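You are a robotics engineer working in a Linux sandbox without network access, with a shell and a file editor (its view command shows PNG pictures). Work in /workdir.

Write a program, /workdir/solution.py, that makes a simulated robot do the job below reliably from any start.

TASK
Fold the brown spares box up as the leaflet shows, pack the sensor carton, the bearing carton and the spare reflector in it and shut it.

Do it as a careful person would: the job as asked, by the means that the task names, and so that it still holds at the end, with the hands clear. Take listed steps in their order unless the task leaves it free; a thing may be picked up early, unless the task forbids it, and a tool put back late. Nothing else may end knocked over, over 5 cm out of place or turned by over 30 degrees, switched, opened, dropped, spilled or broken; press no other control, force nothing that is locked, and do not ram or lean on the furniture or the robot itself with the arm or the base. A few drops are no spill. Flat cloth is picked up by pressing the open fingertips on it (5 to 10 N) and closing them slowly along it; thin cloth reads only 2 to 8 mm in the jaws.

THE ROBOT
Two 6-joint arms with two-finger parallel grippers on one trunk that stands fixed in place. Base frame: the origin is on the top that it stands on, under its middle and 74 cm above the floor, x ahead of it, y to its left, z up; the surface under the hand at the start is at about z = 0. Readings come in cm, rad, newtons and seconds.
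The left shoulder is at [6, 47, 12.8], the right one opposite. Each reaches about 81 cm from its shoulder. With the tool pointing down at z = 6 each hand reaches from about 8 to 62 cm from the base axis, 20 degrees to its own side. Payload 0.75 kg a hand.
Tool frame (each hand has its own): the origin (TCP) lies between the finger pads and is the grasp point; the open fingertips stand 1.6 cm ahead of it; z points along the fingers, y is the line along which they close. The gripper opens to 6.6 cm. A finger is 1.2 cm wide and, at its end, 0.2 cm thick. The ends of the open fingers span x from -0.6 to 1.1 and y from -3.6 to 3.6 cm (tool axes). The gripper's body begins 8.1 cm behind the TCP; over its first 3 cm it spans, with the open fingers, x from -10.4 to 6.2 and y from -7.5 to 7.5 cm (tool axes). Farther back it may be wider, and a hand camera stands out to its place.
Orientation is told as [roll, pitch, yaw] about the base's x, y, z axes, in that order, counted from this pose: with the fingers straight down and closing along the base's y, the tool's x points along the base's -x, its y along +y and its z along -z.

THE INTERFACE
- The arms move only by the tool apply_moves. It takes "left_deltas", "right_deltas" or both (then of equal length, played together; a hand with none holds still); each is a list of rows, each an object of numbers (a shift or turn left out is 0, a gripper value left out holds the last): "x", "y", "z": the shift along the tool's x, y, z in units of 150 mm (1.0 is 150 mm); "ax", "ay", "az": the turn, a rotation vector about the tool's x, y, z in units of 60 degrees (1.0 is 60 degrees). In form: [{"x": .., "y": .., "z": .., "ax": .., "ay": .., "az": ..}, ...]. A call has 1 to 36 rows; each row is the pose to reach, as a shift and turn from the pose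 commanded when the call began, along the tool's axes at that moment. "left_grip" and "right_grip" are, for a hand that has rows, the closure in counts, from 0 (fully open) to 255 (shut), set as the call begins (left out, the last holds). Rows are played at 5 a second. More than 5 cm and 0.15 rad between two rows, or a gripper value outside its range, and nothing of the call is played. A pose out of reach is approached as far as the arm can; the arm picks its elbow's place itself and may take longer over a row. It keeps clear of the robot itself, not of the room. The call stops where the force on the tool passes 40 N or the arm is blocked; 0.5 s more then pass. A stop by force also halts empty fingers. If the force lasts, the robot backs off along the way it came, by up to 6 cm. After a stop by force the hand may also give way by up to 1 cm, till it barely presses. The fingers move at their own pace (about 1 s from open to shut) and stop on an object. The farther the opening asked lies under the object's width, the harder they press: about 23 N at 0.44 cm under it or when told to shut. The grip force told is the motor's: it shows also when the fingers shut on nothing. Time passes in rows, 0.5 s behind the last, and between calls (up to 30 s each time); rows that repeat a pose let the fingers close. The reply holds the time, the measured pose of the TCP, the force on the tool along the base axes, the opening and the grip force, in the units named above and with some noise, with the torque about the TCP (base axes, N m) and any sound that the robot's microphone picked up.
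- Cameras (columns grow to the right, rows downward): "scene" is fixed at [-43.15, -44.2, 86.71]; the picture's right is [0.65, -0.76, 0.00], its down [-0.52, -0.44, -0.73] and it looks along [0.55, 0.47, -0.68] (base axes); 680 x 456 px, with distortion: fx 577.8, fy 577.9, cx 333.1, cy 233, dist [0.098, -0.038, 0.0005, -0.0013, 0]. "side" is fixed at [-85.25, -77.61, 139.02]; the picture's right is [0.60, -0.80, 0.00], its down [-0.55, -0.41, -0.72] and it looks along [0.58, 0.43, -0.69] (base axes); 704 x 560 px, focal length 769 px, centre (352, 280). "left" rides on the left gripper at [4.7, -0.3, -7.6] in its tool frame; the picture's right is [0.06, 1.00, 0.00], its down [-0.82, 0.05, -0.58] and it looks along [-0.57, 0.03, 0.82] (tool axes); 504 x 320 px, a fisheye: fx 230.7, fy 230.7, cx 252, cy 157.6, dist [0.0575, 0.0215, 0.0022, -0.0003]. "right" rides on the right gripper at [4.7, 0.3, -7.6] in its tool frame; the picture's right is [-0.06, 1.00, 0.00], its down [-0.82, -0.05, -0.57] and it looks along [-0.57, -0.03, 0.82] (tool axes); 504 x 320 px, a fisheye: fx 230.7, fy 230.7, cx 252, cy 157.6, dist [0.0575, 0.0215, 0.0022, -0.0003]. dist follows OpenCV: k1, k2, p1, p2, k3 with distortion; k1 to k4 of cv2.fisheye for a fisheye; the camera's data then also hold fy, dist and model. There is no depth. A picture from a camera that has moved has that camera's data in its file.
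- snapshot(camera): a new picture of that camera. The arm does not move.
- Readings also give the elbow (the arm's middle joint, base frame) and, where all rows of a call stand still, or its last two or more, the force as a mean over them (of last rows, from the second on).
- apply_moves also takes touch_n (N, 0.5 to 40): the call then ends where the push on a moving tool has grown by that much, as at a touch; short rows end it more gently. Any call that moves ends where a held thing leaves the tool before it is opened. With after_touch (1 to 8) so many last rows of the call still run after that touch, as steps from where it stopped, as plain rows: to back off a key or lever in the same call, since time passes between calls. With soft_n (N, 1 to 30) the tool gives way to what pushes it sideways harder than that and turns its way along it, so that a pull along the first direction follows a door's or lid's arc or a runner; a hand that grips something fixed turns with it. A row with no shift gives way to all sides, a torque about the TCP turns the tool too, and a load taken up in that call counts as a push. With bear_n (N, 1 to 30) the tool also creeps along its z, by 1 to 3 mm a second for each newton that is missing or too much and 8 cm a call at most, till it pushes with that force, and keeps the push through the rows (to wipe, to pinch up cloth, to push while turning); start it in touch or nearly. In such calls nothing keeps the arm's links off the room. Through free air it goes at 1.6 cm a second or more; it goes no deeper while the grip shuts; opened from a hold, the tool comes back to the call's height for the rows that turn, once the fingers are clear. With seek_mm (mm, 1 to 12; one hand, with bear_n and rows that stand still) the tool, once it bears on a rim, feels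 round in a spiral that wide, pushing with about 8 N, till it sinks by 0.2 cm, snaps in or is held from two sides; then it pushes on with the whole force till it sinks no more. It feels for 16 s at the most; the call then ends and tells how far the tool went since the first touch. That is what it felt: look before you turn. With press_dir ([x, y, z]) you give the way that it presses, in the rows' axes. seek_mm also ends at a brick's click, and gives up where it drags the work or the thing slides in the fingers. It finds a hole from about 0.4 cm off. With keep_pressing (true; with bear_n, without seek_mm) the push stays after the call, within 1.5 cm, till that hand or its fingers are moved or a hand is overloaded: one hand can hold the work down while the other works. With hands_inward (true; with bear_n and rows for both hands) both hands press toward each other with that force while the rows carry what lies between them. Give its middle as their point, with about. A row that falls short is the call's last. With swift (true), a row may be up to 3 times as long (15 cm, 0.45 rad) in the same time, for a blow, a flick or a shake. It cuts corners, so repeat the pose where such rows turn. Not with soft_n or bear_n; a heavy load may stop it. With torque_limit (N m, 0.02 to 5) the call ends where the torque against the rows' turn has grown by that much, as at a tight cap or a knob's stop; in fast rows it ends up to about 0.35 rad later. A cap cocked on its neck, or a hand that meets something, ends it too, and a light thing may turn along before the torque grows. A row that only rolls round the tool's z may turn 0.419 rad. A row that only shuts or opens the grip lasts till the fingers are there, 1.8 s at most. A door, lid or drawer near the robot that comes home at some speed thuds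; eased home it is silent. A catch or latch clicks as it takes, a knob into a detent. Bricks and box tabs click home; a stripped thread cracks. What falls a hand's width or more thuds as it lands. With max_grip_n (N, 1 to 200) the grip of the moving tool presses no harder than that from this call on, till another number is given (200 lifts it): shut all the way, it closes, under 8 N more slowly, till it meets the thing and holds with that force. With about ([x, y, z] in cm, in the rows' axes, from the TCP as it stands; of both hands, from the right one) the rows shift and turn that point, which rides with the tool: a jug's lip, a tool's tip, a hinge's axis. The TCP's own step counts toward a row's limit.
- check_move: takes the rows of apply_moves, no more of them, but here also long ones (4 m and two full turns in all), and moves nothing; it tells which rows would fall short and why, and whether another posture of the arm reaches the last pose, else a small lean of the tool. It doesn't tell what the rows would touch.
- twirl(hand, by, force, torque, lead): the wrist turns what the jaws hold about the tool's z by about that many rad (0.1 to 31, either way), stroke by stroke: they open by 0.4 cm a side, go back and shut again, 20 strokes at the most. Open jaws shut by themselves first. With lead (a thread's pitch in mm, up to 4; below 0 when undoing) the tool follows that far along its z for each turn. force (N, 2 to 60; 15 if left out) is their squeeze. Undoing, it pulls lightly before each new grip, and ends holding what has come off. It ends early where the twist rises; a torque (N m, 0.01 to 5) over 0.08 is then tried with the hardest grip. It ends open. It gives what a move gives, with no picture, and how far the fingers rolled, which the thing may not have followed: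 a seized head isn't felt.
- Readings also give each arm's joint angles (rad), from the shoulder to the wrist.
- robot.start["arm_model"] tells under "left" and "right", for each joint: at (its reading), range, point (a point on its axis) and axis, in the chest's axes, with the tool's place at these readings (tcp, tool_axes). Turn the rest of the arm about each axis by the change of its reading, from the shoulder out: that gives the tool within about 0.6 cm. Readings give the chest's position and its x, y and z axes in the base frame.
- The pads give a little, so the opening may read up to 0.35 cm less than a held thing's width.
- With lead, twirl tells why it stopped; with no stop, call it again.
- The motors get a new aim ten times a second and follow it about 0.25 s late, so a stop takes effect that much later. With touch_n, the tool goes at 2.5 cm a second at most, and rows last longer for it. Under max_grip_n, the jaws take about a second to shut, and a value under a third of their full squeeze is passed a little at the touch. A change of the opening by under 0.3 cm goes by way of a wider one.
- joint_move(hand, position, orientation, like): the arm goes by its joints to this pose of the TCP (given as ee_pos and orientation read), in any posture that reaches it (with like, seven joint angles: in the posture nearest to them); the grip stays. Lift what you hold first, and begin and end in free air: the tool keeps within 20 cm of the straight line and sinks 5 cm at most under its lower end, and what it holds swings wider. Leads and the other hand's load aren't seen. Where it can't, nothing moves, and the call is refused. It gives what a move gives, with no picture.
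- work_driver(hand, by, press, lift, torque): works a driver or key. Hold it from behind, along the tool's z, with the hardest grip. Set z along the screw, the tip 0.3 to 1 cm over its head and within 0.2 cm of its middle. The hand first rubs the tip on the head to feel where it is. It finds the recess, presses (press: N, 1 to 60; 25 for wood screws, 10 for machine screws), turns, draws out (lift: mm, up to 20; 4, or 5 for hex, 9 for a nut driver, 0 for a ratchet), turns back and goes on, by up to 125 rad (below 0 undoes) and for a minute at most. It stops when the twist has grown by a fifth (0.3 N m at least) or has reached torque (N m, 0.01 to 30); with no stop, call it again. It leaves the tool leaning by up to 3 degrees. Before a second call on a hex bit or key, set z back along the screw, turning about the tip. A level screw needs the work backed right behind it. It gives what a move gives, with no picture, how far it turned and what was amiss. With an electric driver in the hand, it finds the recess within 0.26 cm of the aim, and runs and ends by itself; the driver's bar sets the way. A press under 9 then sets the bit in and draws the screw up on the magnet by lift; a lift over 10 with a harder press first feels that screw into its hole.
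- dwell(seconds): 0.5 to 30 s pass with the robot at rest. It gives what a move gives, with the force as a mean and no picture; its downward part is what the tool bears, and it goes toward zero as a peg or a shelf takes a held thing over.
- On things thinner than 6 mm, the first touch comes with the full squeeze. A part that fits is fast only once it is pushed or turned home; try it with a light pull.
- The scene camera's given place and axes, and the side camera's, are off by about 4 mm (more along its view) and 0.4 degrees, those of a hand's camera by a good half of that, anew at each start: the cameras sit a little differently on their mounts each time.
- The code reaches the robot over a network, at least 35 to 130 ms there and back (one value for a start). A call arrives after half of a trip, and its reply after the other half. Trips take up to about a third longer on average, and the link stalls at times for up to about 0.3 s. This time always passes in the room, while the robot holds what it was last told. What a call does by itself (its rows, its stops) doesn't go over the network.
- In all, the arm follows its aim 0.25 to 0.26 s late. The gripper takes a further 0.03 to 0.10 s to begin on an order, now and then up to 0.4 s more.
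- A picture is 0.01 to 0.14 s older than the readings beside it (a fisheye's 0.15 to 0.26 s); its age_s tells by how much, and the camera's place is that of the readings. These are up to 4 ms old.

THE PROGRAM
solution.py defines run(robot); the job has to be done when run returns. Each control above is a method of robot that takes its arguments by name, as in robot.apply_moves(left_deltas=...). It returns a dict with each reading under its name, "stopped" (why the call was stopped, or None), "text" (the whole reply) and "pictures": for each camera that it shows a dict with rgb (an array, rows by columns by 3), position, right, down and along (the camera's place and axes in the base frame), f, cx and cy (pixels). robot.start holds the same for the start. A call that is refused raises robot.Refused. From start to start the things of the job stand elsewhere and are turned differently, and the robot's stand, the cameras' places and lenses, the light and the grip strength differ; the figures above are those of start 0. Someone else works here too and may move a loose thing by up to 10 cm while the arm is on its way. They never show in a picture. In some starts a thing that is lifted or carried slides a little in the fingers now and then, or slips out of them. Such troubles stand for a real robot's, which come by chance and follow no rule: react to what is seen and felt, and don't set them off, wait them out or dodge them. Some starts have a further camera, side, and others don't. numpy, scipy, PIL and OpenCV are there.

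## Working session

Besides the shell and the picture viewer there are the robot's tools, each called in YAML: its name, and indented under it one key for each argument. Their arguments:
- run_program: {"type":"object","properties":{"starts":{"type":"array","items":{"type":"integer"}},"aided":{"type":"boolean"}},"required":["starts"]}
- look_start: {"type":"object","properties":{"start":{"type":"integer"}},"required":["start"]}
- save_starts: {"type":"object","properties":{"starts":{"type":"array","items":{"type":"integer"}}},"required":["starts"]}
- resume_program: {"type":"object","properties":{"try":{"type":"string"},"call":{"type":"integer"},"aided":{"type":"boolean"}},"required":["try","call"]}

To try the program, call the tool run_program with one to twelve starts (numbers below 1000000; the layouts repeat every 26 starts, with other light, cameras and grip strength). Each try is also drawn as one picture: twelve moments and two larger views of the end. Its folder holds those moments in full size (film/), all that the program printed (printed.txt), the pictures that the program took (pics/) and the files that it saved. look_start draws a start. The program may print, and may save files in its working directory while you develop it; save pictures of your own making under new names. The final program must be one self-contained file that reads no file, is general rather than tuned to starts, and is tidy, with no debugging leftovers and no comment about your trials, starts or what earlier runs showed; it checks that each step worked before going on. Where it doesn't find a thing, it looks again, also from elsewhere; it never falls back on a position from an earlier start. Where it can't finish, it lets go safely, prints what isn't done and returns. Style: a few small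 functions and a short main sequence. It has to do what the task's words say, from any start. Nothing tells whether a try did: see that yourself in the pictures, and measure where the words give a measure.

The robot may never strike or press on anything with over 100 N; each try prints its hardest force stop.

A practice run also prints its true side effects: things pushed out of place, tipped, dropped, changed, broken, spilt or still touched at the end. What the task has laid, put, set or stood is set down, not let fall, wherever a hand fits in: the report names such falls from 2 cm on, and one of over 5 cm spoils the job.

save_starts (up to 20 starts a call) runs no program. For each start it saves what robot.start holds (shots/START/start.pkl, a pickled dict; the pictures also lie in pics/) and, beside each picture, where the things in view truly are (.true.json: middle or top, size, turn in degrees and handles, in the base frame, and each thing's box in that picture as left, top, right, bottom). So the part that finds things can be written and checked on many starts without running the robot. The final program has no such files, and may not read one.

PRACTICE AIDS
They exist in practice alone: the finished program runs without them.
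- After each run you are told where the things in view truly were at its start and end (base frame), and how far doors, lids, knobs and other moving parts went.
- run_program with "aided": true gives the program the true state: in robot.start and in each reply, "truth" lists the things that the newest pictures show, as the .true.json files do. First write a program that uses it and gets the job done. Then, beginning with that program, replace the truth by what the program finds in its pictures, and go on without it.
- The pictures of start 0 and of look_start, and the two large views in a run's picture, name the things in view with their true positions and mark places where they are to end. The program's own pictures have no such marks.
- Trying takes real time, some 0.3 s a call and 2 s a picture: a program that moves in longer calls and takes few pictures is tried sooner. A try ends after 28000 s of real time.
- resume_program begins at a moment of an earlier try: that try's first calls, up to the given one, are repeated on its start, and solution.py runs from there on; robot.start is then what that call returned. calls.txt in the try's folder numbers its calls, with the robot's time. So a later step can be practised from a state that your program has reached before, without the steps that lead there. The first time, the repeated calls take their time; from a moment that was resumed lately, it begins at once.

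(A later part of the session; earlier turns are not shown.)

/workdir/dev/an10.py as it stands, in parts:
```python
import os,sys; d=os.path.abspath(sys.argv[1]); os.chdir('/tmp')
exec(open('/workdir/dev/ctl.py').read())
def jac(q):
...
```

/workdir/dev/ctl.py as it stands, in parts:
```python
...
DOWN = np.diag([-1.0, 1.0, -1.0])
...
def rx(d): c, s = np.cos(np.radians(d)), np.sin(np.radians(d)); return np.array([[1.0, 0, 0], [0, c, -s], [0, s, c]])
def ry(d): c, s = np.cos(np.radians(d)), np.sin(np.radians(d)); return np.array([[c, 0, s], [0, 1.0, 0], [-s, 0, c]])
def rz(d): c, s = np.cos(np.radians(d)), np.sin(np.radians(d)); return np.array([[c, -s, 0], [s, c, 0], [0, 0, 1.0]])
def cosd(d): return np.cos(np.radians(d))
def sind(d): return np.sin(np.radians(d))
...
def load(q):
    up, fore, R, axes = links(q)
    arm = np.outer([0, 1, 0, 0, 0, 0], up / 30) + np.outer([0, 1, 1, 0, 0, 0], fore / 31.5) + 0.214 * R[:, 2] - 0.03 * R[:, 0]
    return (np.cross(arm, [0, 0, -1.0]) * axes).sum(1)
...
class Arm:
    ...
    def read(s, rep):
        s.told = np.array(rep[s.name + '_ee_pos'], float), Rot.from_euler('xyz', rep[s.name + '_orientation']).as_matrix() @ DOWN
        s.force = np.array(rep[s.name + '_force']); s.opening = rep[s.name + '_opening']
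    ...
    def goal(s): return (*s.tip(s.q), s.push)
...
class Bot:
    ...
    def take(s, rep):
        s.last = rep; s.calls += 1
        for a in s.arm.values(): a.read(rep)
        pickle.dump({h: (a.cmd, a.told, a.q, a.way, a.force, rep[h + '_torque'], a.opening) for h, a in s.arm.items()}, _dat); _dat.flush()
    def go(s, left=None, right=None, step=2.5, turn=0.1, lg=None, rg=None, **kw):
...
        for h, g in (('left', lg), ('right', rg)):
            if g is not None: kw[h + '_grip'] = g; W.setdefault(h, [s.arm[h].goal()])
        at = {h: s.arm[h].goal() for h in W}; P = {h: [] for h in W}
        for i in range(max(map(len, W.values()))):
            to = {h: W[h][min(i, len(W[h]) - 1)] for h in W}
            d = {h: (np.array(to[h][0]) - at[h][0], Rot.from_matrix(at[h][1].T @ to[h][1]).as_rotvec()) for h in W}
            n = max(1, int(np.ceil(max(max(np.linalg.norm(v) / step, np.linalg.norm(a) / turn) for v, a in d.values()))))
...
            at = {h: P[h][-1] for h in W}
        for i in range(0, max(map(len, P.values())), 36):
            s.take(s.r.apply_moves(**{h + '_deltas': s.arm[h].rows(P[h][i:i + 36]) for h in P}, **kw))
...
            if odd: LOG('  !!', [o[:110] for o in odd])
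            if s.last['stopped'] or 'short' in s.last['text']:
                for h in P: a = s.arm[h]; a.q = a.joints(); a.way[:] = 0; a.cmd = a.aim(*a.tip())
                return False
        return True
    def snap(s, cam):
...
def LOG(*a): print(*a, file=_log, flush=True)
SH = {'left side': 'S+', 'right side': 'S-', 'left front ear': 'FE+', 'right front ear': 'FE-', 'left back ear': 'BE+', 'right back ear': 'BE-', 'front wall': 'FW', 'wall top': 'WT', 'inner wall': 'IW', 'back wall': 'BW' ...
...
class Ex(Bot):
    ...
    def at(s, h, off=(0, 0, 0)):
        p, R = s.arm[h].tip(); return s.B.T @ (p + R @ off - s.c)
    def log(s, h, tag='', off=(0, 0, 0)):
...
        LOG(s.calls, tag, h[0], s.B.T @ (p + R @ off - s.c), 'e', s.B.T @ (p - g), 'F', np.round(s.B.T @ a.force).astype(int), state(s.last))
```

```bash
cd /workdir; cat $(ls -d runs/* | tail -1)/log.txt
```

```text
3 touch r [-14.59  -3.24   0.02] e [-0.09 -0.24  0.02] F [ 0 -3 12] box [19.5, -9.6, 0.2] 5 t0 
4 seat r [-13.79  -3.25   0.02] e [-0.89 -0.17 -0.03] F [-6 -3  2] box [19.5, -9.6, 0.2] 5 t0 
5 [-13.36  -3.31  -0.03] r [-6.77 -3.35  0.34] e [ 0.43 -0.08 -0.04] F [0 0 2] box [20.0, -9.6, 0.2] 5 t0 
6 [-13.66  -3.26  -0.  ] r [-7.07 -3.34  0.36] e [-0.3   0.05  0.09] F [-1  3 32] box [20.0, -9.6, 0.2] 5 t0 
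7 4.73 r [-8.   -3.33  0.25] e [-1.23  0.05 -0.01] F [-7  4 31] box [19.8, -9.5, 0.2] 5 t0 
9 (4, 4.47) r [-8.7  -3.2   0.26] e [-0.86  0.11 -0.06] F [-5  3 22] box [19.8, -9.5, 0.2] 5 t0 S-=4
10 (8, 4.47) r [-8.56 -3.25  0.28] e [-1.78  0.04  0.01] F [-9 -1 24] box [19.9, -9.5, 0.2] 6 t0 S-=8
11 (12, 2.09) r [-8.52 -3.23  0.25] e [-0.57  0.11 -0.24] F [-1  4 17] box [19.9, -9.5, 0.2] 6 t0 
12 (12, 6.58) r [-6.73 -3.26  0.63] e [0.05 0.09 0.02] F [-1 -1  2] box [21.4, -9.3, 0.2] 5 t0 
13 (12, 6.61) r [-7.4  -3.02  8.88] e [ 0.2  -0.02 -0.12] F [ 1  0 -2] box [21.4, -9.3, 0.2] 5 t0 
15 touch r [14.41 -3.04 -0.06] e [-0.09 -0.03 -0.04] F [-1 -1 11] box [21.4, -9.3, 0.2] 5 t0 
16 seat r [12.83 -2.96 -0.06] e [-0.06  0.05  0.01] F [3 2 1] box [20.7, -9.4, 0.2] 6 t0 
17 [12.55 -2.93 -0.08] r [ 5.96 -2.95  0.31] e [-0.28  0.02 -0.  ] F [3 2 1] box [20.6, -9.4, 0.2] 6 t0 
18 [12.76 -2.93 -0.07] r [ 6.17 -2.98  0.26] e [ 0.22 -0.    0.09] F [ 4  4 15] box [20.6, -9.4, 0.2] 6 t0 
19 5.39 r [ 6.62 -3.05  0.21] e [ 0.66 -0.08  0.03] F [ 6  4 14] box [20.4, -9.5, 0.2] 5 t0 
21 (4, 5.34) r [ 6.76 -3.16  0.23] e [ 0.17 -0.24 -0.01] F [ 5  4 12] box [20.2, -9.5, 0.2] 5 t0 S+=5
22 (8, 5.34) r [ 6.42 -3.39  0.23] e [ 0.46 -0.47  0.  ] F [ 6  5 14] box [19.9, -9.8, 0.2] 5 t0 S+=10
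23 (12, 5.31) r [ 6.4  -3.41  0.23] e [ 0.43 -0.49 -0.03] F [ 4  2 16] box [19.9, -9.8, 0.2] 5 t0 S+=14
24 (16, 5.28) r [ 6.4  -3.41  0.23] e [ 0.42 -0.49 -0.02] F [ 5  4 14] box [19.9, -9.8, 0.2] 5 t0 S+=19
25 (20, 5.25) r [ 6.38 -3.44  0.23] e [ 0.41 -0.52 -0.02] F [ 4  4 15] box [19.9, -9.8, 0.2] 5 t0 S+=23
27 (28, 3.25) r [ 6.4  -3.47  0.23] e [-0.46 -0.51 -0.45] F [-1  0 14] box [19.9, -9.8, 0.2] 5 t0 S+=6
28 (28, 6.55) r [ 6.52 -3.25  0.99] e [ 0.55 -0.31  0.47] F [2 2 2] box [18.6, -9.7, 0.2] 5 t0 S+=6
29 (28, 6.61) r [ 7.78 -3.25  9.11] e [ 0.18 -0.25  0.1 ] F [ 0  1 -2] box [18.5, -9.8, 0.2] 5 t0 S+=6
```

```bash
cd /workdir
python3 - <<'E'
s=open('dev/ctl.py').read()
s=s.replace("        pickle.dump({h: (a.cmd, a.told, a.q, a.way, a.force, rep[h + '_torque'], a.opening) for h, a in s.arm.items()}, _dat); _dat.flush()\n","")
s=s.replace("                return False\n        return True","                s.dump(); return False\n            s.dump()\n        return True\n    def dump(s): pickle.dump((s.calls, {h: a.__dict__ for h, a in s.arm.items()}), _dat); _dat.flush()")
s=s.replace("        s.see()\n    def see","""        if RESUME:
            s.calls, d = pickle.loads(RESUME)
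            for h in d: s.arm[h].__dict__.update(d[h])
        s.see()
    def see""")
open('dev/ctl.py','w').write(s)
E
cat > dev/mk.py <<'E'
import sys,pickle
res=None
if len(sys.argv)>2:
    f=open(f'/workdir/runs/{sys.argv[2]}/dat.pkl','rb')
    while True:
        try: d=pickle.load(f)
        except EOFError: break
        if d[0]<=int(sys.argv[3]): res=pickle.dumps((int(sys.argv[3]),)+tuple(d[1:]))
open('/workdir/solution.py','w').write(f'RESUME={res!r}\n'+''.join(open(f'/workdir/dev/{n}.py').read() for n in ['ctl']+sys.argv[1].split(',')))
E
cat > dev/sk.py <<'E'
def drag(b, to, yaw):
    T = b.T; b.see()
    b.go(right=[T([0, -4, 8], rz(90)), T([0, -4, 1.3], rz(90))], rg=0)
    b.go(right=[T([0, -4, .3], rz(90), F=(0, 0, -4))], step=.4); b.log('right', 'drag')
    d = np.r_[to, 0] - b.c; b.c, b.B = np.r_[to, 0.], rz(yaw); d = b.B.T @ d / np.linalg.norm(d)
    b.go(right=[T([0, -4, .3], rz(90), F=d * 2 + (0, 0, -6))], step=.7, turn=.03); b.log('right', 'dragged')
    b.go(right=[T([0, -4, 5], rz(90))]); b.see()
def pinch(b, h, e, out, flip, grip=6, N=12, A=30, turn=.07):
    # e: point on the edge, out: direction (deg) of the outward normal
    T = b.T; b.see(); O = rz(out); n = O[:, 0]; e = np.r_[e, 0.]; Z = np.array([0, 0, 1.])
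    f = np.array((0, flip * 3.3, 0)); Rr = lambda a: O @ ry(3.0 - a) @ rz(90 * flip); F = (0, 0, -N); arm = b.arm[h]
    go = lambda w, g=None, **k: b.go(**{h: w, h[0] + 'g': g}, **k)
    go([T(e + 1.1 * n + 8 * Z, Rr(-7), -f), T(e + 1.1 * n + 1.2 * Z, Rr(-7), -f)], 0)
    go([T(e + 1.1 * n, Rr(-7), -f, (0, 0, -1))], step=.4); z = b.at(h, -f)[2]
    go([T(e - .6 * n + z * Z, Rr(-7), -f, -n), T(e - .6 * n + z * Z, Rr(0), -f, -n)], step=.4, turn=.04); b.log(h, 'seat', -f); p = b.at(h, f); p[2] = z + .3
    go([T(p, Rr(-1), f, F)] * 2); b.log(h, 'press', f)
    go([arm.goal()] * 3, 255, max_grip_n=grip); b.log(h, arm.opening, f); f = np.array((0, flip * arm.opening / 2, 0)); p = b.at(h, f); p[2] = z + .3
    go([T(p, Rr(a), f, F) for a in np.linspace(0, A, 6)[1:]], turn=turn); b.log(h, arm.opening, f)
    p = b.at(h); go([T(p + Z * .6, Rr(A))]); go([T(p + Z * 8, Rr(A))]); go([T(p + Z * 9, Rr(0))], 0); b.log(h, 'off')
E
cat > dev/e8.py <<'E'
def run(robot):
    b = Ex(robot); T = b.T
    b.go(right=[T([-3, -15, 15], rz(90))], left=[([22, 25, 20], rz(-70) @ DOWN)])
    drag(b, [16, -18], -10)
    pinch(b, 'right', [13.45, -2], 0, 1, 6, 12, 36, .13)
    pinch(b, 'right', [-13.45, -4], 180, -1, 6, 12, 36, .13)
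E
python3 dev/mk.py sk,e8
```

```text
(no output)
```

run_program:
  starts: [0]
  aided: true

```text
start 0: the program ran to its end; ended at 50 s after 23 calls; force stops 0; side effects: none; picture: runs/012_start0/film.png
truly, at the start (base frame, cm): brown spares box middle [19.5, -9.6, 0.2], turned -175.0 degrees; sensor carton middle [10.7, 32.7, 1.5], turned -14.0 degrees; brown spares box inside top [19.5, -9.7, 0.3], turned -175.0 degrees; bearing carton middle [8.3, 25.0, 1.4], turned -14.0 degrees; spare reflector middle [5.9, 17.4, 1.3], turned -21.0 degrees; orange wiper middle [35.2, 45.7, 1.9], its own corners [[25.3, 43.6, 2.6], [26.5, 51.3, 0.1], [45.1, 55.6, 0.1], [32.3, 41.2, 1.0]], 28% lying open; brown spares box lid flap middle [22.2, -39.7, 0.2], turned to 0.0 degrees (shut 90.0, open 0.0); brown spares box left lid wing middle [31.4, -29.5, 0.2], turned to 0.0 degrees (shut 90.0, open 0.0); blue t-shirt middle [57.2, 47.6, 4.6], its own corners (two of the hem, then the upper outer ends) [[47.3, 51.9, 0.2], [50.5, 50.0, 0.1], [47.5, 43.6, 3.1], [47.5, 45.1, 0.4]], the middle of its top edge [63.0, 45.4, 7.9], 13% lying open; brown spares box lid middle [21.3, -30.1, 0.2], turned to 0.0 degrees (shut 90.0, open 0.0); brown spares box left back ear middle [31.4, -19.0, 0.2], turned to 0.0 degrees (shut 90.0, open 0.0); brown spares box right lid wing middle [11.4, -31.3, 0.2], turned to 0.0 degrees (shut 90.0, open 0.0); brown spares box back wall middle [20.4, -20.1, 0.2], turned to -0.0 degrees (shut 90.0, open 0.0); spares tray middle [8.3, 25.0, 0.7], turned -17.0 degrees; brown spares box left side middle [30.5, -8.6, 0.2], turned to 0.0 degrees (shut 90.0, open 0.0); leaflet middle [48.7, -5.2, 13.3], turned -106.0 degrees
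truly, at the end (base frame, cm): brown spares box middle [15.6, -17.5, 0.2], turned -174.0 degrees; sensor carton middle [10.7, 32.7, 1.5], turned -14.0 degrees; brown spares box inside top [15.6, -17.6, 0.3], turned -174.0 degrees; bearing carton middle [8.3, 25.0, 1.4], turned -14.0 degrees; spare reflector middle [5.9, 17.4, 1.3], turned -21.0 degrees; brown spares box right side middle [4.6, -18.7, 0.2], turned to 0.1 degrees (shut 90.0, open 0.0); brown spares box right back ear middle [5.7, -29.1, 0.2], turned to 0.1 degrees (shut 90.0, open 0.0); brown spares box back wall middle [16.7, -28.0, 0.2], turned to 0.0 degrees (shut 90.0, open 0.0); brown spares box right front ear middle [3.4, -8.0, 0.2], turned to 0.0 degrees (shut 90.0, open 0.0); brown spares box right lid wing middle [7.8, -39.4, 0.2], turned to 0.0 degrees (shut 90.0, open 0.0); brown spares box front wall middle [14.4, -6.9, 0.2], turned to -0.0 degrees (shut 90.0, open 0.0); brown spares box lid middle [17.8, -38.0, 0.2], turned to -0.0 degrees (shut 90.0, open 0.0); brown spares box wall top middle [14.1, -4.2, 0.2], turned to 0.0 degrees (shut 90.0, open 0.0); brown spares box left side middle [26.6, -16.3, 0.2], turned to 0.1 degrees (shut 90.0, open 0.0); brown spares box left back ear middle [27.7, -26.7, 0.2], turned to 0.2 degrees (shut 90.0, open 0.0); brown spares box inner wall middle [13.8, -1.5, 0.2], turned to 0.0 degrees (shut 90.0, open 0.0)
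truly, parts that move: brown spares box lid flap turns from 90 (shut) to 0 (open) degrees: 0 at the start, 0 to 0 on the way, 0 at the end; brown spares box left lid wing turns from 90 (shut) to 0 (open) degrees: 0 at the start, 0 to 0 on the way, 0 at the end; brown spares box lid turns from 90 (shut) to 0 (open) degrees: 0 at the start, 0 to 0 on the way, -0 at the end; brown spares box left back ear turns from 90 (shut) to 0 (open) degrees: 0 at the start, 0 to 0.2 on the way, 0.2 at the end; brown spares box right lid wing turns from 90 (shut) to 0 (open) degrees: 0 at the start, 0 to 0 on the way, 0 at the end; brown spares box back wall turns from 90 (shut) to 0 (open) degrees: -0 at the start, -0 to -0 on the way, 0 at the end; brown spares box left side turns from 90 (shut) to 0 (open) degrees: 0 at the start, 0 to 0.2 on the way, 0.1 at the end; brown spares box right back ear turns from 90 (shut) to 0 (open) degrees: 0 at the start, 0 to 0.1 on the way, 0.1 at the end
```

```bash
cd /workdir; cat $(ls -d runs/* | tail -1)/log.txt
```

```text
3 drag r [-0.21 -4.23  0.25] e [-0.21 -0.23 -0.05] F [ 0 -2 15] box [19.5, -9.6, 0.2] 5 t0 
4 dragged r [ 0.06 -4.28  0.27] e [ 0.06 -0.28 -0.03] F [2 4 7] box [15.6, -16.4, 0.2] 6 t0 
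8 seat r [12.66 -1.97 -0.07] e [-0.19  0.02 -0.  ] F [1 1 1] box [14.9, -16.6, 0.2] 7 t0 
9 press r [ 6.23 -1.99  0.33] e [0.16 0.03 0.11] F [ 0 -2 18] box [14.9, -16.6, 0.2] 7 t0 
10 5.1 r [ 6.92 -1.96  0.23] e [0.86 0.04 0.04] F [ 6  2 13] box [14.9, -16.6, 0.2] 7 t0 
11 3.74 r [ 7.02 -2.1  -0.12] e [-0.62 -0.13 -0.41] F [-3  3 10] box [15.1, -16.7, 0.2] 6 t0 
14 off r [ 9.17 -2.26 10.15] e [-0.02 -0.17 -0.08] F [-1 -1  0] box [15.4, -17.0, 0.2] 6 t0 
17 seat r [-12.74  -3.94  -0.01] e [ 0.11  0.04 -0.02] F [ 0 -1  2] box [16.4, -16.9, 0.2] 6 t0 
18 press r [-6.24 -4.05  0.41] e [-0.09 -0.03  0.11] F [ 0 -2 31] box [16.4, -16.9, 0.2] 6 t0 
19 4.52 r [-7.21 -3.93  0.29] e [-1.06  0.04  0.01] F [-7  2 23] box [16.3, -16.9, 0.2] 6 t0 
20 2.49 r [-8.07 -4.44 -0.22] e [ 0.18 -0.49 -0.54] F [ 1 -1  3] box [15.6, -17.5, 0.2] 6 t0 
23 off r [-10.03  -4.55  10.05] e [-0.07 -0.13  0.03] F [0 2 0] box [15.6, -17.5, 0.2] 6 t0 
```

```bash
cd /workdir; cat >> dev/sk.py <<'E'
Z = np.array([0, 0, 1.])
def ang(b, n):
    return ([t['now'] for t in b.last['truth'] if SH.get(t['name'][17:]) == n] + [np.nan])[0]
def lift2(b, e, out, flip, hold, tilt, P, name, angles=(4, 8, 12), N=18, L=4.8, shut=False):
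    T = b.T; b.see(); O = rz(out); n = O[:, 0]; e = np.r_[e, 0.]
    f = -np.array((0, flip * (-.2 if shut else 3.3), 0)); Rr = O @ ry(tilt) @ rz(90 * flip); RL = rx(-30) @ rz(-90); hold = np.r_[hold, .3]
    b.go(right=[T(e + 1.1 * n + 1.2 * Z, Rr, f)], left=[T(hold + Z, RL)], rg=255 * shut, lg=255)
    b.go(right=[T(e + 1.1 * n + .2 * sind(tilt) * Z, Rr, f, (0, 0, -1))], left=[T(hold, RL, F=(0, 0, -6))], step=.4); z = b.at('right', f)[2]; hold = b.at('left')
    b.go(right=[T(e + z * Z, Rr, f, -2 * n)], left=[T(hold, RL, F=(0, 0, -N))], step=.3)
    b.go(right=[T(e + z * Z, Rr, f, -P * n * k) for k in (.5, .75, 1)], left=[T(hold, RL, F=P * n * k - N * Z) for k in (.5, .75, 1)], step=.3); p = b.at('right', f)
    out = [f'{name} tilt {tilt} P {P} shut {shut} dz {p[2] - z:.2f} F {np.round(b.B.T @ b.R.force)} L {np.round(b.B.T @ b.L.force)} dh {(b.at("left") - hold)[:2]}']; a0 = 0
    for a in angles:
        d = lambda a: n * cosd(a) + Z * sind(a); aa = np.linspace(a0, a, 4)[1:]; a0 = a
        b.go(right=[T(p + L * (d(a) - n), Rr, f, -P * d(a) + min(a / 10, 1.5) * d(a + 90)) for a in aa], left=[T(hold, RL, F=P * n * cosd(a) - N * Z) for a in aa], step=.3)
        out.append(f'{a}:{ang(b, name):.0f}')
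    p = b.at('right', f)
    b.go(right=[T(p + n, Rr, f), T(e + 1.5 * n + 3 * Z, Rr, f)], left=[T(hold, RL, F=-5 * Z), T(hold + Z, RL)], step=1); LOG(b.calls, *out, 'rest', ang(b, name))
E
cat > dev/e9.py <<'E'
def run(robot):
    b = Ex(robot); T = b.T
    b.go(right=[T([-8, -8, 15], rz(90))], left=[([22, 25, 20], rz(-70) @ DOWN), T([3, -5, 4], rx(-30) @ rz(-90))])
    for tilt, P, shut in ((55, 8, 0), (55, 5, 0), (55, 12, 0), (40, 8, 0), (40, 12, 0), (25, 8, 0), (25, 12, 0), (10, 5, 0), (10, 8, 0), (10, 12, 0), (30, 10, 1), (15, 10, 1)):
        lift2(b, [-13.45, -5], 180, -1, [3, -5], tilt, P, 'S-', shut=shut)
E
python3 dev/mk.py sk,e9
```

```text
(no output)
```

run_program:
  starts: [0]
  aided: true

```text
start 0: the program crashed; ended at 27 s after 17 calls; force stops 0; side effects: spares box is still touched; picture: runs/013_start0/film.png
truly, at the start (base frame, cm): brown spares box middle [19.5, -9.6, 0.2], turned -175.0 degrees; sensor carton middle [10.7, 32.7, 1.5], turned -14.0 degrees; brown spares box inside top [19.5, -9.7, 0.3], turned -175.0 degrees; bearing carton middle [8.3, 25.0, 1.4], turned -14.0 degrees; spare reflector middle [5.9, 17.4, 1.3], turned -21.0 degrees; orange wiper middle [35.2, 45.7, 1.9], its own corners [[25.3, 43.6, 2.6], [26.5, 51.3, 0.1], [45.1, 55.6, 0.1], [32.3, 41.2, 1.0]], 28% lying open; brown spares box lid flap middle [22.2, -39.7, 0.2], turned to 0.0 degrees (shut 90.0, open 0.0); brown spares box left lid wing middle [31.4, -29.5, 0.2], turned to 0.0 degrees (shut 90.0, open 0.0); blue t-shirt middle [57.2, 47.6, 4.6], its own corners (two of the hem, then the upper outer ends) [[47.3, 51.9, 0.2], [50.5, 50.0, 0.1], [47.5, 43.6, 3.1], [47.5, 45.1, 0.4]], the middle of its top edge [63.0,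 45.4, 7.9], 13% lying open; brown spares box lid middle [21.3, -30.1, 0.2], turned to 0.0 degrees (shut 90.0, open 0.0); brown spares box left back ear middle [31.4, -19.0, 0.2], turned to 0.0 degrees (shut 90.0, open 0.0); brown spares box right lid wing middle [11.4, -31.3, 0.2], turned to 0.0 degrees (shut 90.0, open 0.0); brown spares box back wall middle [20.4, -20.1, 0.2], turned to -0.0 degrees (shut 90.0, open 0.0); spares tray middle [8.3, 25.0, 0.7], turned -17.0 degrees; brown spares box left side middle [30.5, -8.6, 0.2], turned to 0.0 degrees (shut 90.0, open 0.0); leaflet middle [48.7, -5.2, 13.3], turned -106.0 degrees
truly, at the end (base frame, cm): brown spares box middle [19.2, -9.7, 0.2], turned -174.0 degrees; sensor carton middle [10.7, 32.7, 1.5], turned -14.0 degrees; brown spares box inside top [19.2, -9.8, 0.3], turned -174.0 degrees; bearing carton middle [8.3, 25.0, 1.4], turned -14.0 degrees; spare reflector middle [5.9, 17.4, 1.3], turned -21.0 degrees; brown spares box right side middle [8.2, -10.8, 0.2], turned to 0.6 degrees (shut 90.0, open 0.0); brown spares box right back ear middle [9.3, -21.3, 0.2], turned to 0.0 degrees (shut 90.0, open 0.0); brown spares box back wall middle [20.3, -20.2, 0.2], turned to 0.1 degrees (shut 90.0, open 0.0); brown spares box left side middle [30.2, -8.5, 0.2], turned to 0.2 degrees (shut 90.0, open 0.0); brown spares box left back ear middle [31.3, -19.0, 0.2], turned to 0.2 degrees (shut 90.0, open 0.0); brown spares box front wall middle [18.1, 0.8, 0.2], turned to 0.2 degrees (shut 90.0, open 0.0); brown spares box right front ear middle [7.1, -0.2, 0.2], turned to -0.0 degrees (shut 90.0, open 0.0); brown spares box left front ear middle [29.1, 2.2, 0.2], turned to 0.0 degrees (shut 90.0, open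 0.0); brown spares box right lid wing middle [11.4, -31.6, 0.2], turned to 0.0 degrees (shut 90.0, open 0.0); brown spares box lid middle [21.4, -30.2, 0.2], turned to -0.1 degrees (shut 90.0, open 0.0); brown spares box wall top middle [17.8, 3.6, 0.2], turned to -0.0 degrees (shut 90.0, open 0.0)
truly, parts that move: brown spares box lid flap turns from 90 (shut) to 0 (open) degrees: 0 at the start, 0 to 0 on the way, 0 at the end; brown spares box left lid wing turns from 90 (shut) to 0 (open) degrees: 0 at the start, 0 to 0 on the way, 0 at the end; brown spares box lid turns from 90 (shut) to 0 (open) degrees: 0 at the start, -0.1 to 0 on the way, -0.1 at the end; brown spares box left back ear turns from 90 (shut) to 0 (open) degrees: 0 at the start, 0 to 0.2 on the way, 0.2 at the end; brown spares box right lid wing turns from 90 (shut) to 0 (open) degrees: 0 at the start, 0 to 0 on the way, 0 at the end; brown spares box back wall turns from 90 (shut) to 0 (open) degrees: -0 at the start, -0 to 0.1 on the way, 0.1 at the end; brown spares box left side turns from 90 (shut) to 0 (open) degrees: 0 at the start, 0 to 0.2 on the way, 0.2 at the end; brown spares box right side turns from 90 (shut) to 0 (open) degrees: 0 at the start, 0 to 9 on the way, 0.6 at the end
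Traceback (most recent call last):
  File "solution.py", line 161, in run
    lift2(b, [-13.45, -5], 180, -1, [3, -5], tilt, P, 'S-', shut=shut)
    ~~~~~^^^^^^^^^^^^^^^^^^^^^^^^^^^^^^^^^^^^^^^^^^^^^^^^^^^^^^^^^^^^^
  File "solution.py", line 156, in lift2
    b.go(right=[T(p + n, Rr, f), T(e + 1.5 * n + 3 * Z, Rr, f)], left=[T(hold, RL, F=-5 * Z), T(hold + Z, RL)], step=1); LOG(b.calls, *out, 'rest', ang(b, name))
    ~~~~^^^^^^^^^^^^^^^^^^^^^^^^^^^^^^^^^^^^^^^^^^^^^^^^^^^^^^^^^^^^^^^^^^^^^^^^^^^^^^^^^^^^^^^^^^^^^^^^^^^^^^^^^^^^^^^
  File "solution.py", line 81, in go
    s.take(s.r.apply_moves(**{h + '_deltas': s.arm[h].rows(P[h][i:i + 36]) for h in P}, **kw))
           ~~~~~~~~~~~~~~~^^^^^^^^^^^^^^^^^^^^^^^^^^^^^^^^^^^^^^^^^^^^^^^^^^^^^^^^^^^^^^^^^^^
Refused: row 1 steps farther than a row can; nothing moved
```

```bash
cd /workdir; cat $(ls -d runs/* | tail -1)/log.txt
```

```text
9 S- tilt 55 P 8 shut 0 dz -0.03 F [-12.  -0.   0.] L [12. -6. 22.] dh [0.04 0.06] 4:4 8:5 12:9 rest 0.8
```

```bash
cd /workdir && ls && cat dev/ctl.py
```

```text
dev
pics
runs
shots
solution.py
start0
tab.py
import numpy as np, cv2, time, pickle
from scipy.spatial.transform import Rotation as Rot
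np.set_printoptions(precision=2, suppress=True, linewidth=200)
DOWN = np.diag([-1.0, 1.0, -1.0])
SHOULDER = {'left': np.array([6.0, 47.0, 12.8]), 'right': np.array([6.0, -47.0, 12.8])}
UPPER, BEND, FORE, HAND = np.hypot(6, 30), np.arctan2(6, 30), 30.0, 19.97
TIP = np.array([0.3, 0.0, 1.6])
SAG = np.array([0, 13.7, 6.4, 31, 21.7, 0]) / 1000
DRAG = np.array([4.5, 1.9, 0, 3.4, 2.0, 5.6]) / 1000
DRAG_LOADED = np.array([0, 7.1, 9.6, 7.4, 5.9, 0]) / 1000
PLAY = np.array([3, 0, 0, 6, 3, 2]) / 1000
def rx(d): c, s = np.cos(np.radians(d)), np.sin(np.radians(d)); return np.array([[1.0, 0, 0], [0, c, -s], [0, s, c]])
def ry(d): c, s = np.cos(np.radians(d)), np.sin(np.radians(d)); return np.array([[c, 0, s], [0, 1.0, 0], [-s, 0, c]])
def rz(d): c, s = np.cos(np.radians(d)), np.sin(np.radians(d)); return np.array([[c, -s, 0], [s, c, 0], [0, 0, 1.0]])
def cosd(d): return np.cos(np.radians(d))
def sind(d): return np.sin(np.radians(d))
def links(q):
    d = np.degrees(q); A = rz(d[0]); F = A @ ry(d[1] + d[2]); G = F @ rz(d[3]); R = G @ ry(d[4]) @ rz(d[5])
    return UPPER * (A @ ry(d[1] + np.degrees(BEND)))[:, 2], FORE * F[:, 2], R, np.array([A[:, 2], A[:, 1], A[:, 1], F[:, 2], G[:, 1], R[:, 2]])
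def fk(h, q):
    up, fore, R, _ = links(q)
    return SHOULDER[h] + up + fore + HAND * R[:, 2], R
def load(q):
    up, fore, R, axes = links(q)
    arm = np.outer([0, 1, 0, 0, 0, 0], up / 30) + np.outer([0, 1, 1, 0, 0, 0], fore / 31.5) + 0.214 * R[:, 2] - 0.03 * R[:, 0]
    return (np.cross(arm, [0, 0, -1.0]) * axes).sum(1)
STIFF = np.array([65, 180, 130, 65, 125, 10.0])
def jacobian(q):
    up, fore, R, axes = links(q); t = HAND * R[:, 2] + R @ TIP
    return np.c_[np.cross(axes, [up + fore + t, up + fore + t, fore + t, t, t, t]) / 100, axes]
def ik(h, p, R):
    w = p - HAND * R[:, 2] - SHOULDER[h]; r = np.hypot(w[0], w[1]); d = np.linalg.norm(w)
    e = np.arccos(np.clip((d * d - UPPER ** 2 - FORE ** 2) / (2 * UPPER * FORE), -1, 1))
    q0 = np.arctan2(w[1], w[0]); q1 = np.arctan2(r, w[2]) - np.arctan2(FORE * np.sin(e), UPPER + FORE * np.cos(e)) - BEND; q2 = e + BEND
    M = (rz(np.degrees(q0)) @ ry(np.degrees(q1 + q2))).T @ R
    return np.array([q0, q1, q2, np.arctan2(M[1, 2], M[0, 2]), np.arccos(np.clip(M[2, 2], -1, 1)), np.arctan2(M[2, 1], -M[2, 0])])
QLO = np.array([-3, -1.78, 0.3, -3, 0.1, -3]); QHI = np.array([3, 1.2, 3.05, 3, 2.17, 3])
class Arm:
    def __init__(s, name, rep):
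        s.name = name; s.off = np.zeros(6); s.way = np.zeros(6); s.bias = np.zeros(6); s.push = np.zeros(6); s.read(rep)
        s.cmd = (s.told[0] + [0.05, 0, 0.55], DOWN); s.q = s.joints()
    def read(s, rep):
        s.told = np.array(rep[s.name + '_ee_pos'], float), Rot.from_euler('xyz', rep[s.name + '_orientation']).as_matrix() @ DOWN
        s.force = np.array(rep[s.name + '_force']); s.opening = rep[s.name + '_opening']
    def joints(s): return ik(s.name, *s.told) + s.off - PLAY * s.way
    def tip(s, q=None):
        p, R = fk(s.name, s.joints() if q is None else q); return p + R @ TIP, R
    def goal(s): return (*s.tip(s.q), s.push)
    def aim(s, p, R, push=np.zeros(6)):
        s.push = push
        q = ik(s.name, p - R @ TIP, R)
        if (q < QLO).any() or (q > QHI).any(): LOG('LIMIT', s.name, p, q)
        s.way = np.clip(s.way + (q - s.q) / 0.004, -1, 1); s.q = q; t = load(q)
        return fk(s.name, q - s.off + s.bias + jacobian(q) @ push / STIFF - SAG * t + s.way * (PLAY + DRAG + DRAG_LOADED * np.abs(t)))
    def rows(s, poses):
        p0, Q = s.cmd; out = []
        for pose in poses:
            s.cmd = p, R = s.aim(*pose)
            d = np.r_[Q.T @ (p - p0) / 15, Rot.from_matrix(Q.T @ R).as_rotvec() / np.radians(60)]
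            out.append(dict(zip(('x', 'y', 'z', 'ax', 'ay', 'az'), map(float, d))))
        return out
class Bot:
    def __init__(s, robot):
        s.r = robot; s.last = robot.start; s.arm = {h: Arm(h, s.last) for h in SHOULDER}; s.L, s.R = s.arm['left'], s.arm['right']; s.calls = 0
    def take(s, rep):
        s.last = rep; s.calls += 1
        for a in s.arm.values(): a.read(rep)
    def go(s, left=None, right=None, step=2.5, turn=0.1, lg=None, rg=None, **kw):
        W = {h: [(*x, np.zeros(6))[:3] for x in w] for h, w in (('left', left), ('right', right)) if w}
        for h, g in (('left', lg), ('right', rg)):
            if g is not None: kw[h + '_grip'] = g; W.setdefault(h, [s.arm[h].goal()])
        at = {h: s.arm[h].goal() for h in W}; P = {h: [] for h in W}
        for i in range(max(map(len, W.values()))):
            to = {h: W[h][min(i, len(W[h]) - 1)] for h in W}
            d = {h: (np.array(to[h][0]) - at[h][0], Rot.from_matrix(at[h][1].T @ to[h][1]).as_rotvec()) for h in W}
            n = max(1, int(np.ceil(max(max(np.linalg.norm(v) / step, np.linalg.norm(a) / turn) for v, a in d.values()))))
            for h, (v, a) in d.items(): P[h] += [(at[h][0] + v * k / n, at[h][1] @ Rot.from_rotvec(a * k / n).as_matrix(), at[h][2] + (to[h][2] - at[h][2]) * k / n) for k in range(1, n + 1)]
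            at = {h: P[h][-1] for h in W}
        for i in range(0, max(map(len, P.values())), 36):
            s.take(s.r.apply_moves(**{h + '_deltas': s.arm[h].rows(P[h][i:i + 36]) for h in P}, **kw))
            odd = [l for l in s.last['text'].split('\n') if not l.startswith(('time_s', 'left_', 'right_', 'chest', 'left joints', 'right joints', 'stops so'))]
            if odd: LOG('  !!', [o[:110] for o in odd])
            if s.last['stopped'] or 'short' in s.last['text']:
                for h in P: a = s.arm[h]; a.q = a.joints(); a.way[:] = 0; a.cmd = a.aim(*a.tip())
                s.dump(); return False
            s.dump()
        return True
    def dump(s): pickle.dump((s.calls, {h: a.__dict__ for h, a in s.arm.items()}), _dat); _dat.flush()
    def snap(s, cam):
        s.calls += 1
        return s.r.snapshot(camera=cam)['pictures'][cam]
_log = open('log.txt', 'w'); _dat = open('dat.pkl', 'wb')
def LOG(*a): print(*a, file=_log, flush=True)
SH = {'left side': 'S+', 'right side': 'S-', 'left front ear': 'FE+', 'right front ear': 'FE-', 'left back ear': 'BE+', 'right back ear': 'BE-', 'front wall': 'FW', 'wall top': 'WT', 'inner wall': 'IW', 'back wall': 'BW', 'lid': 'LID', 'left lid wing': 'W+', 'right lid wing': 'W-', 'lid flap': 'FL'}
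def state(rep):
    T = {t['name']: t for t in rep.get('truth', [])}; b = T.get('brown spares box')
    s = '' if b is None else f"box {b['centre']} {(b['yaw'] + 360) % 360 - 180:.0f} t{b['tilt']} "
    return s + ' '.join(f"{v}={T['brown spares box ' + k]['now']:.0f}" for k, v in SH.items() if 'brown spares box ' + k in T and abs(T['brown spares box ' + k]['now']) > 0.5)
def boxpose(rep):
    b = [t for t in rep['truth'] if t['name'] == 'brown spares box'][0]
    return np.array([b['centre'][0], b['centre'][1], 0]), rz(b['yaw'] + 180)
class Ex(Bot):
    def __init__(s, robot):
        Bot.__init__(s, robot)
        s.R.off = np.array([-9.9, -3.2+6, -3.2+4, 9.7, 11.3, -36.6]) / 1000; s.L.off = np.array([19.2, -13.5+6, -1.8+4, -74, -14.8, 6.9]) / 1000
        for a in s.arm.values(): a.q = a.joints()
        if RESUME:
            s.calls, d = pickle.loads(RESUME)
            for h in d: s.arm[h].__dict__.update(d[h])
        s.see()
    def see(s): s.c, s.B = boxpose(s.last)
    def T(s, p, R, off=(0, 0, 0), F=(0, 0, 0)):
        R = s.B @ R @ DOWN; F = s.B @ np.array(F, float); o = R @ np.array(off, float)
        return s.c + s.B @ np.array(p, float) - o, R, np.r_[F, np.cross(o, F) / 100]
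    def at(s, h, off=(0, 0, 0)):
        p, R = s.arm[h].tip(); return s.B.T @ (p + R @ off - s.c)
    def log(s, h, tag='', off=(0, 0, 0)):
        a = s.arm[h]; p, R = a.tip(); g, Q, _ = a.goal()
        LOG(s.calls, tag, h[0], s.B.T @ (p + R @ off - s.c), 'e', s.B.T @ (p - g), 'F', np.round(s.B.T @ a.force).astype(int), state(s.last))
```

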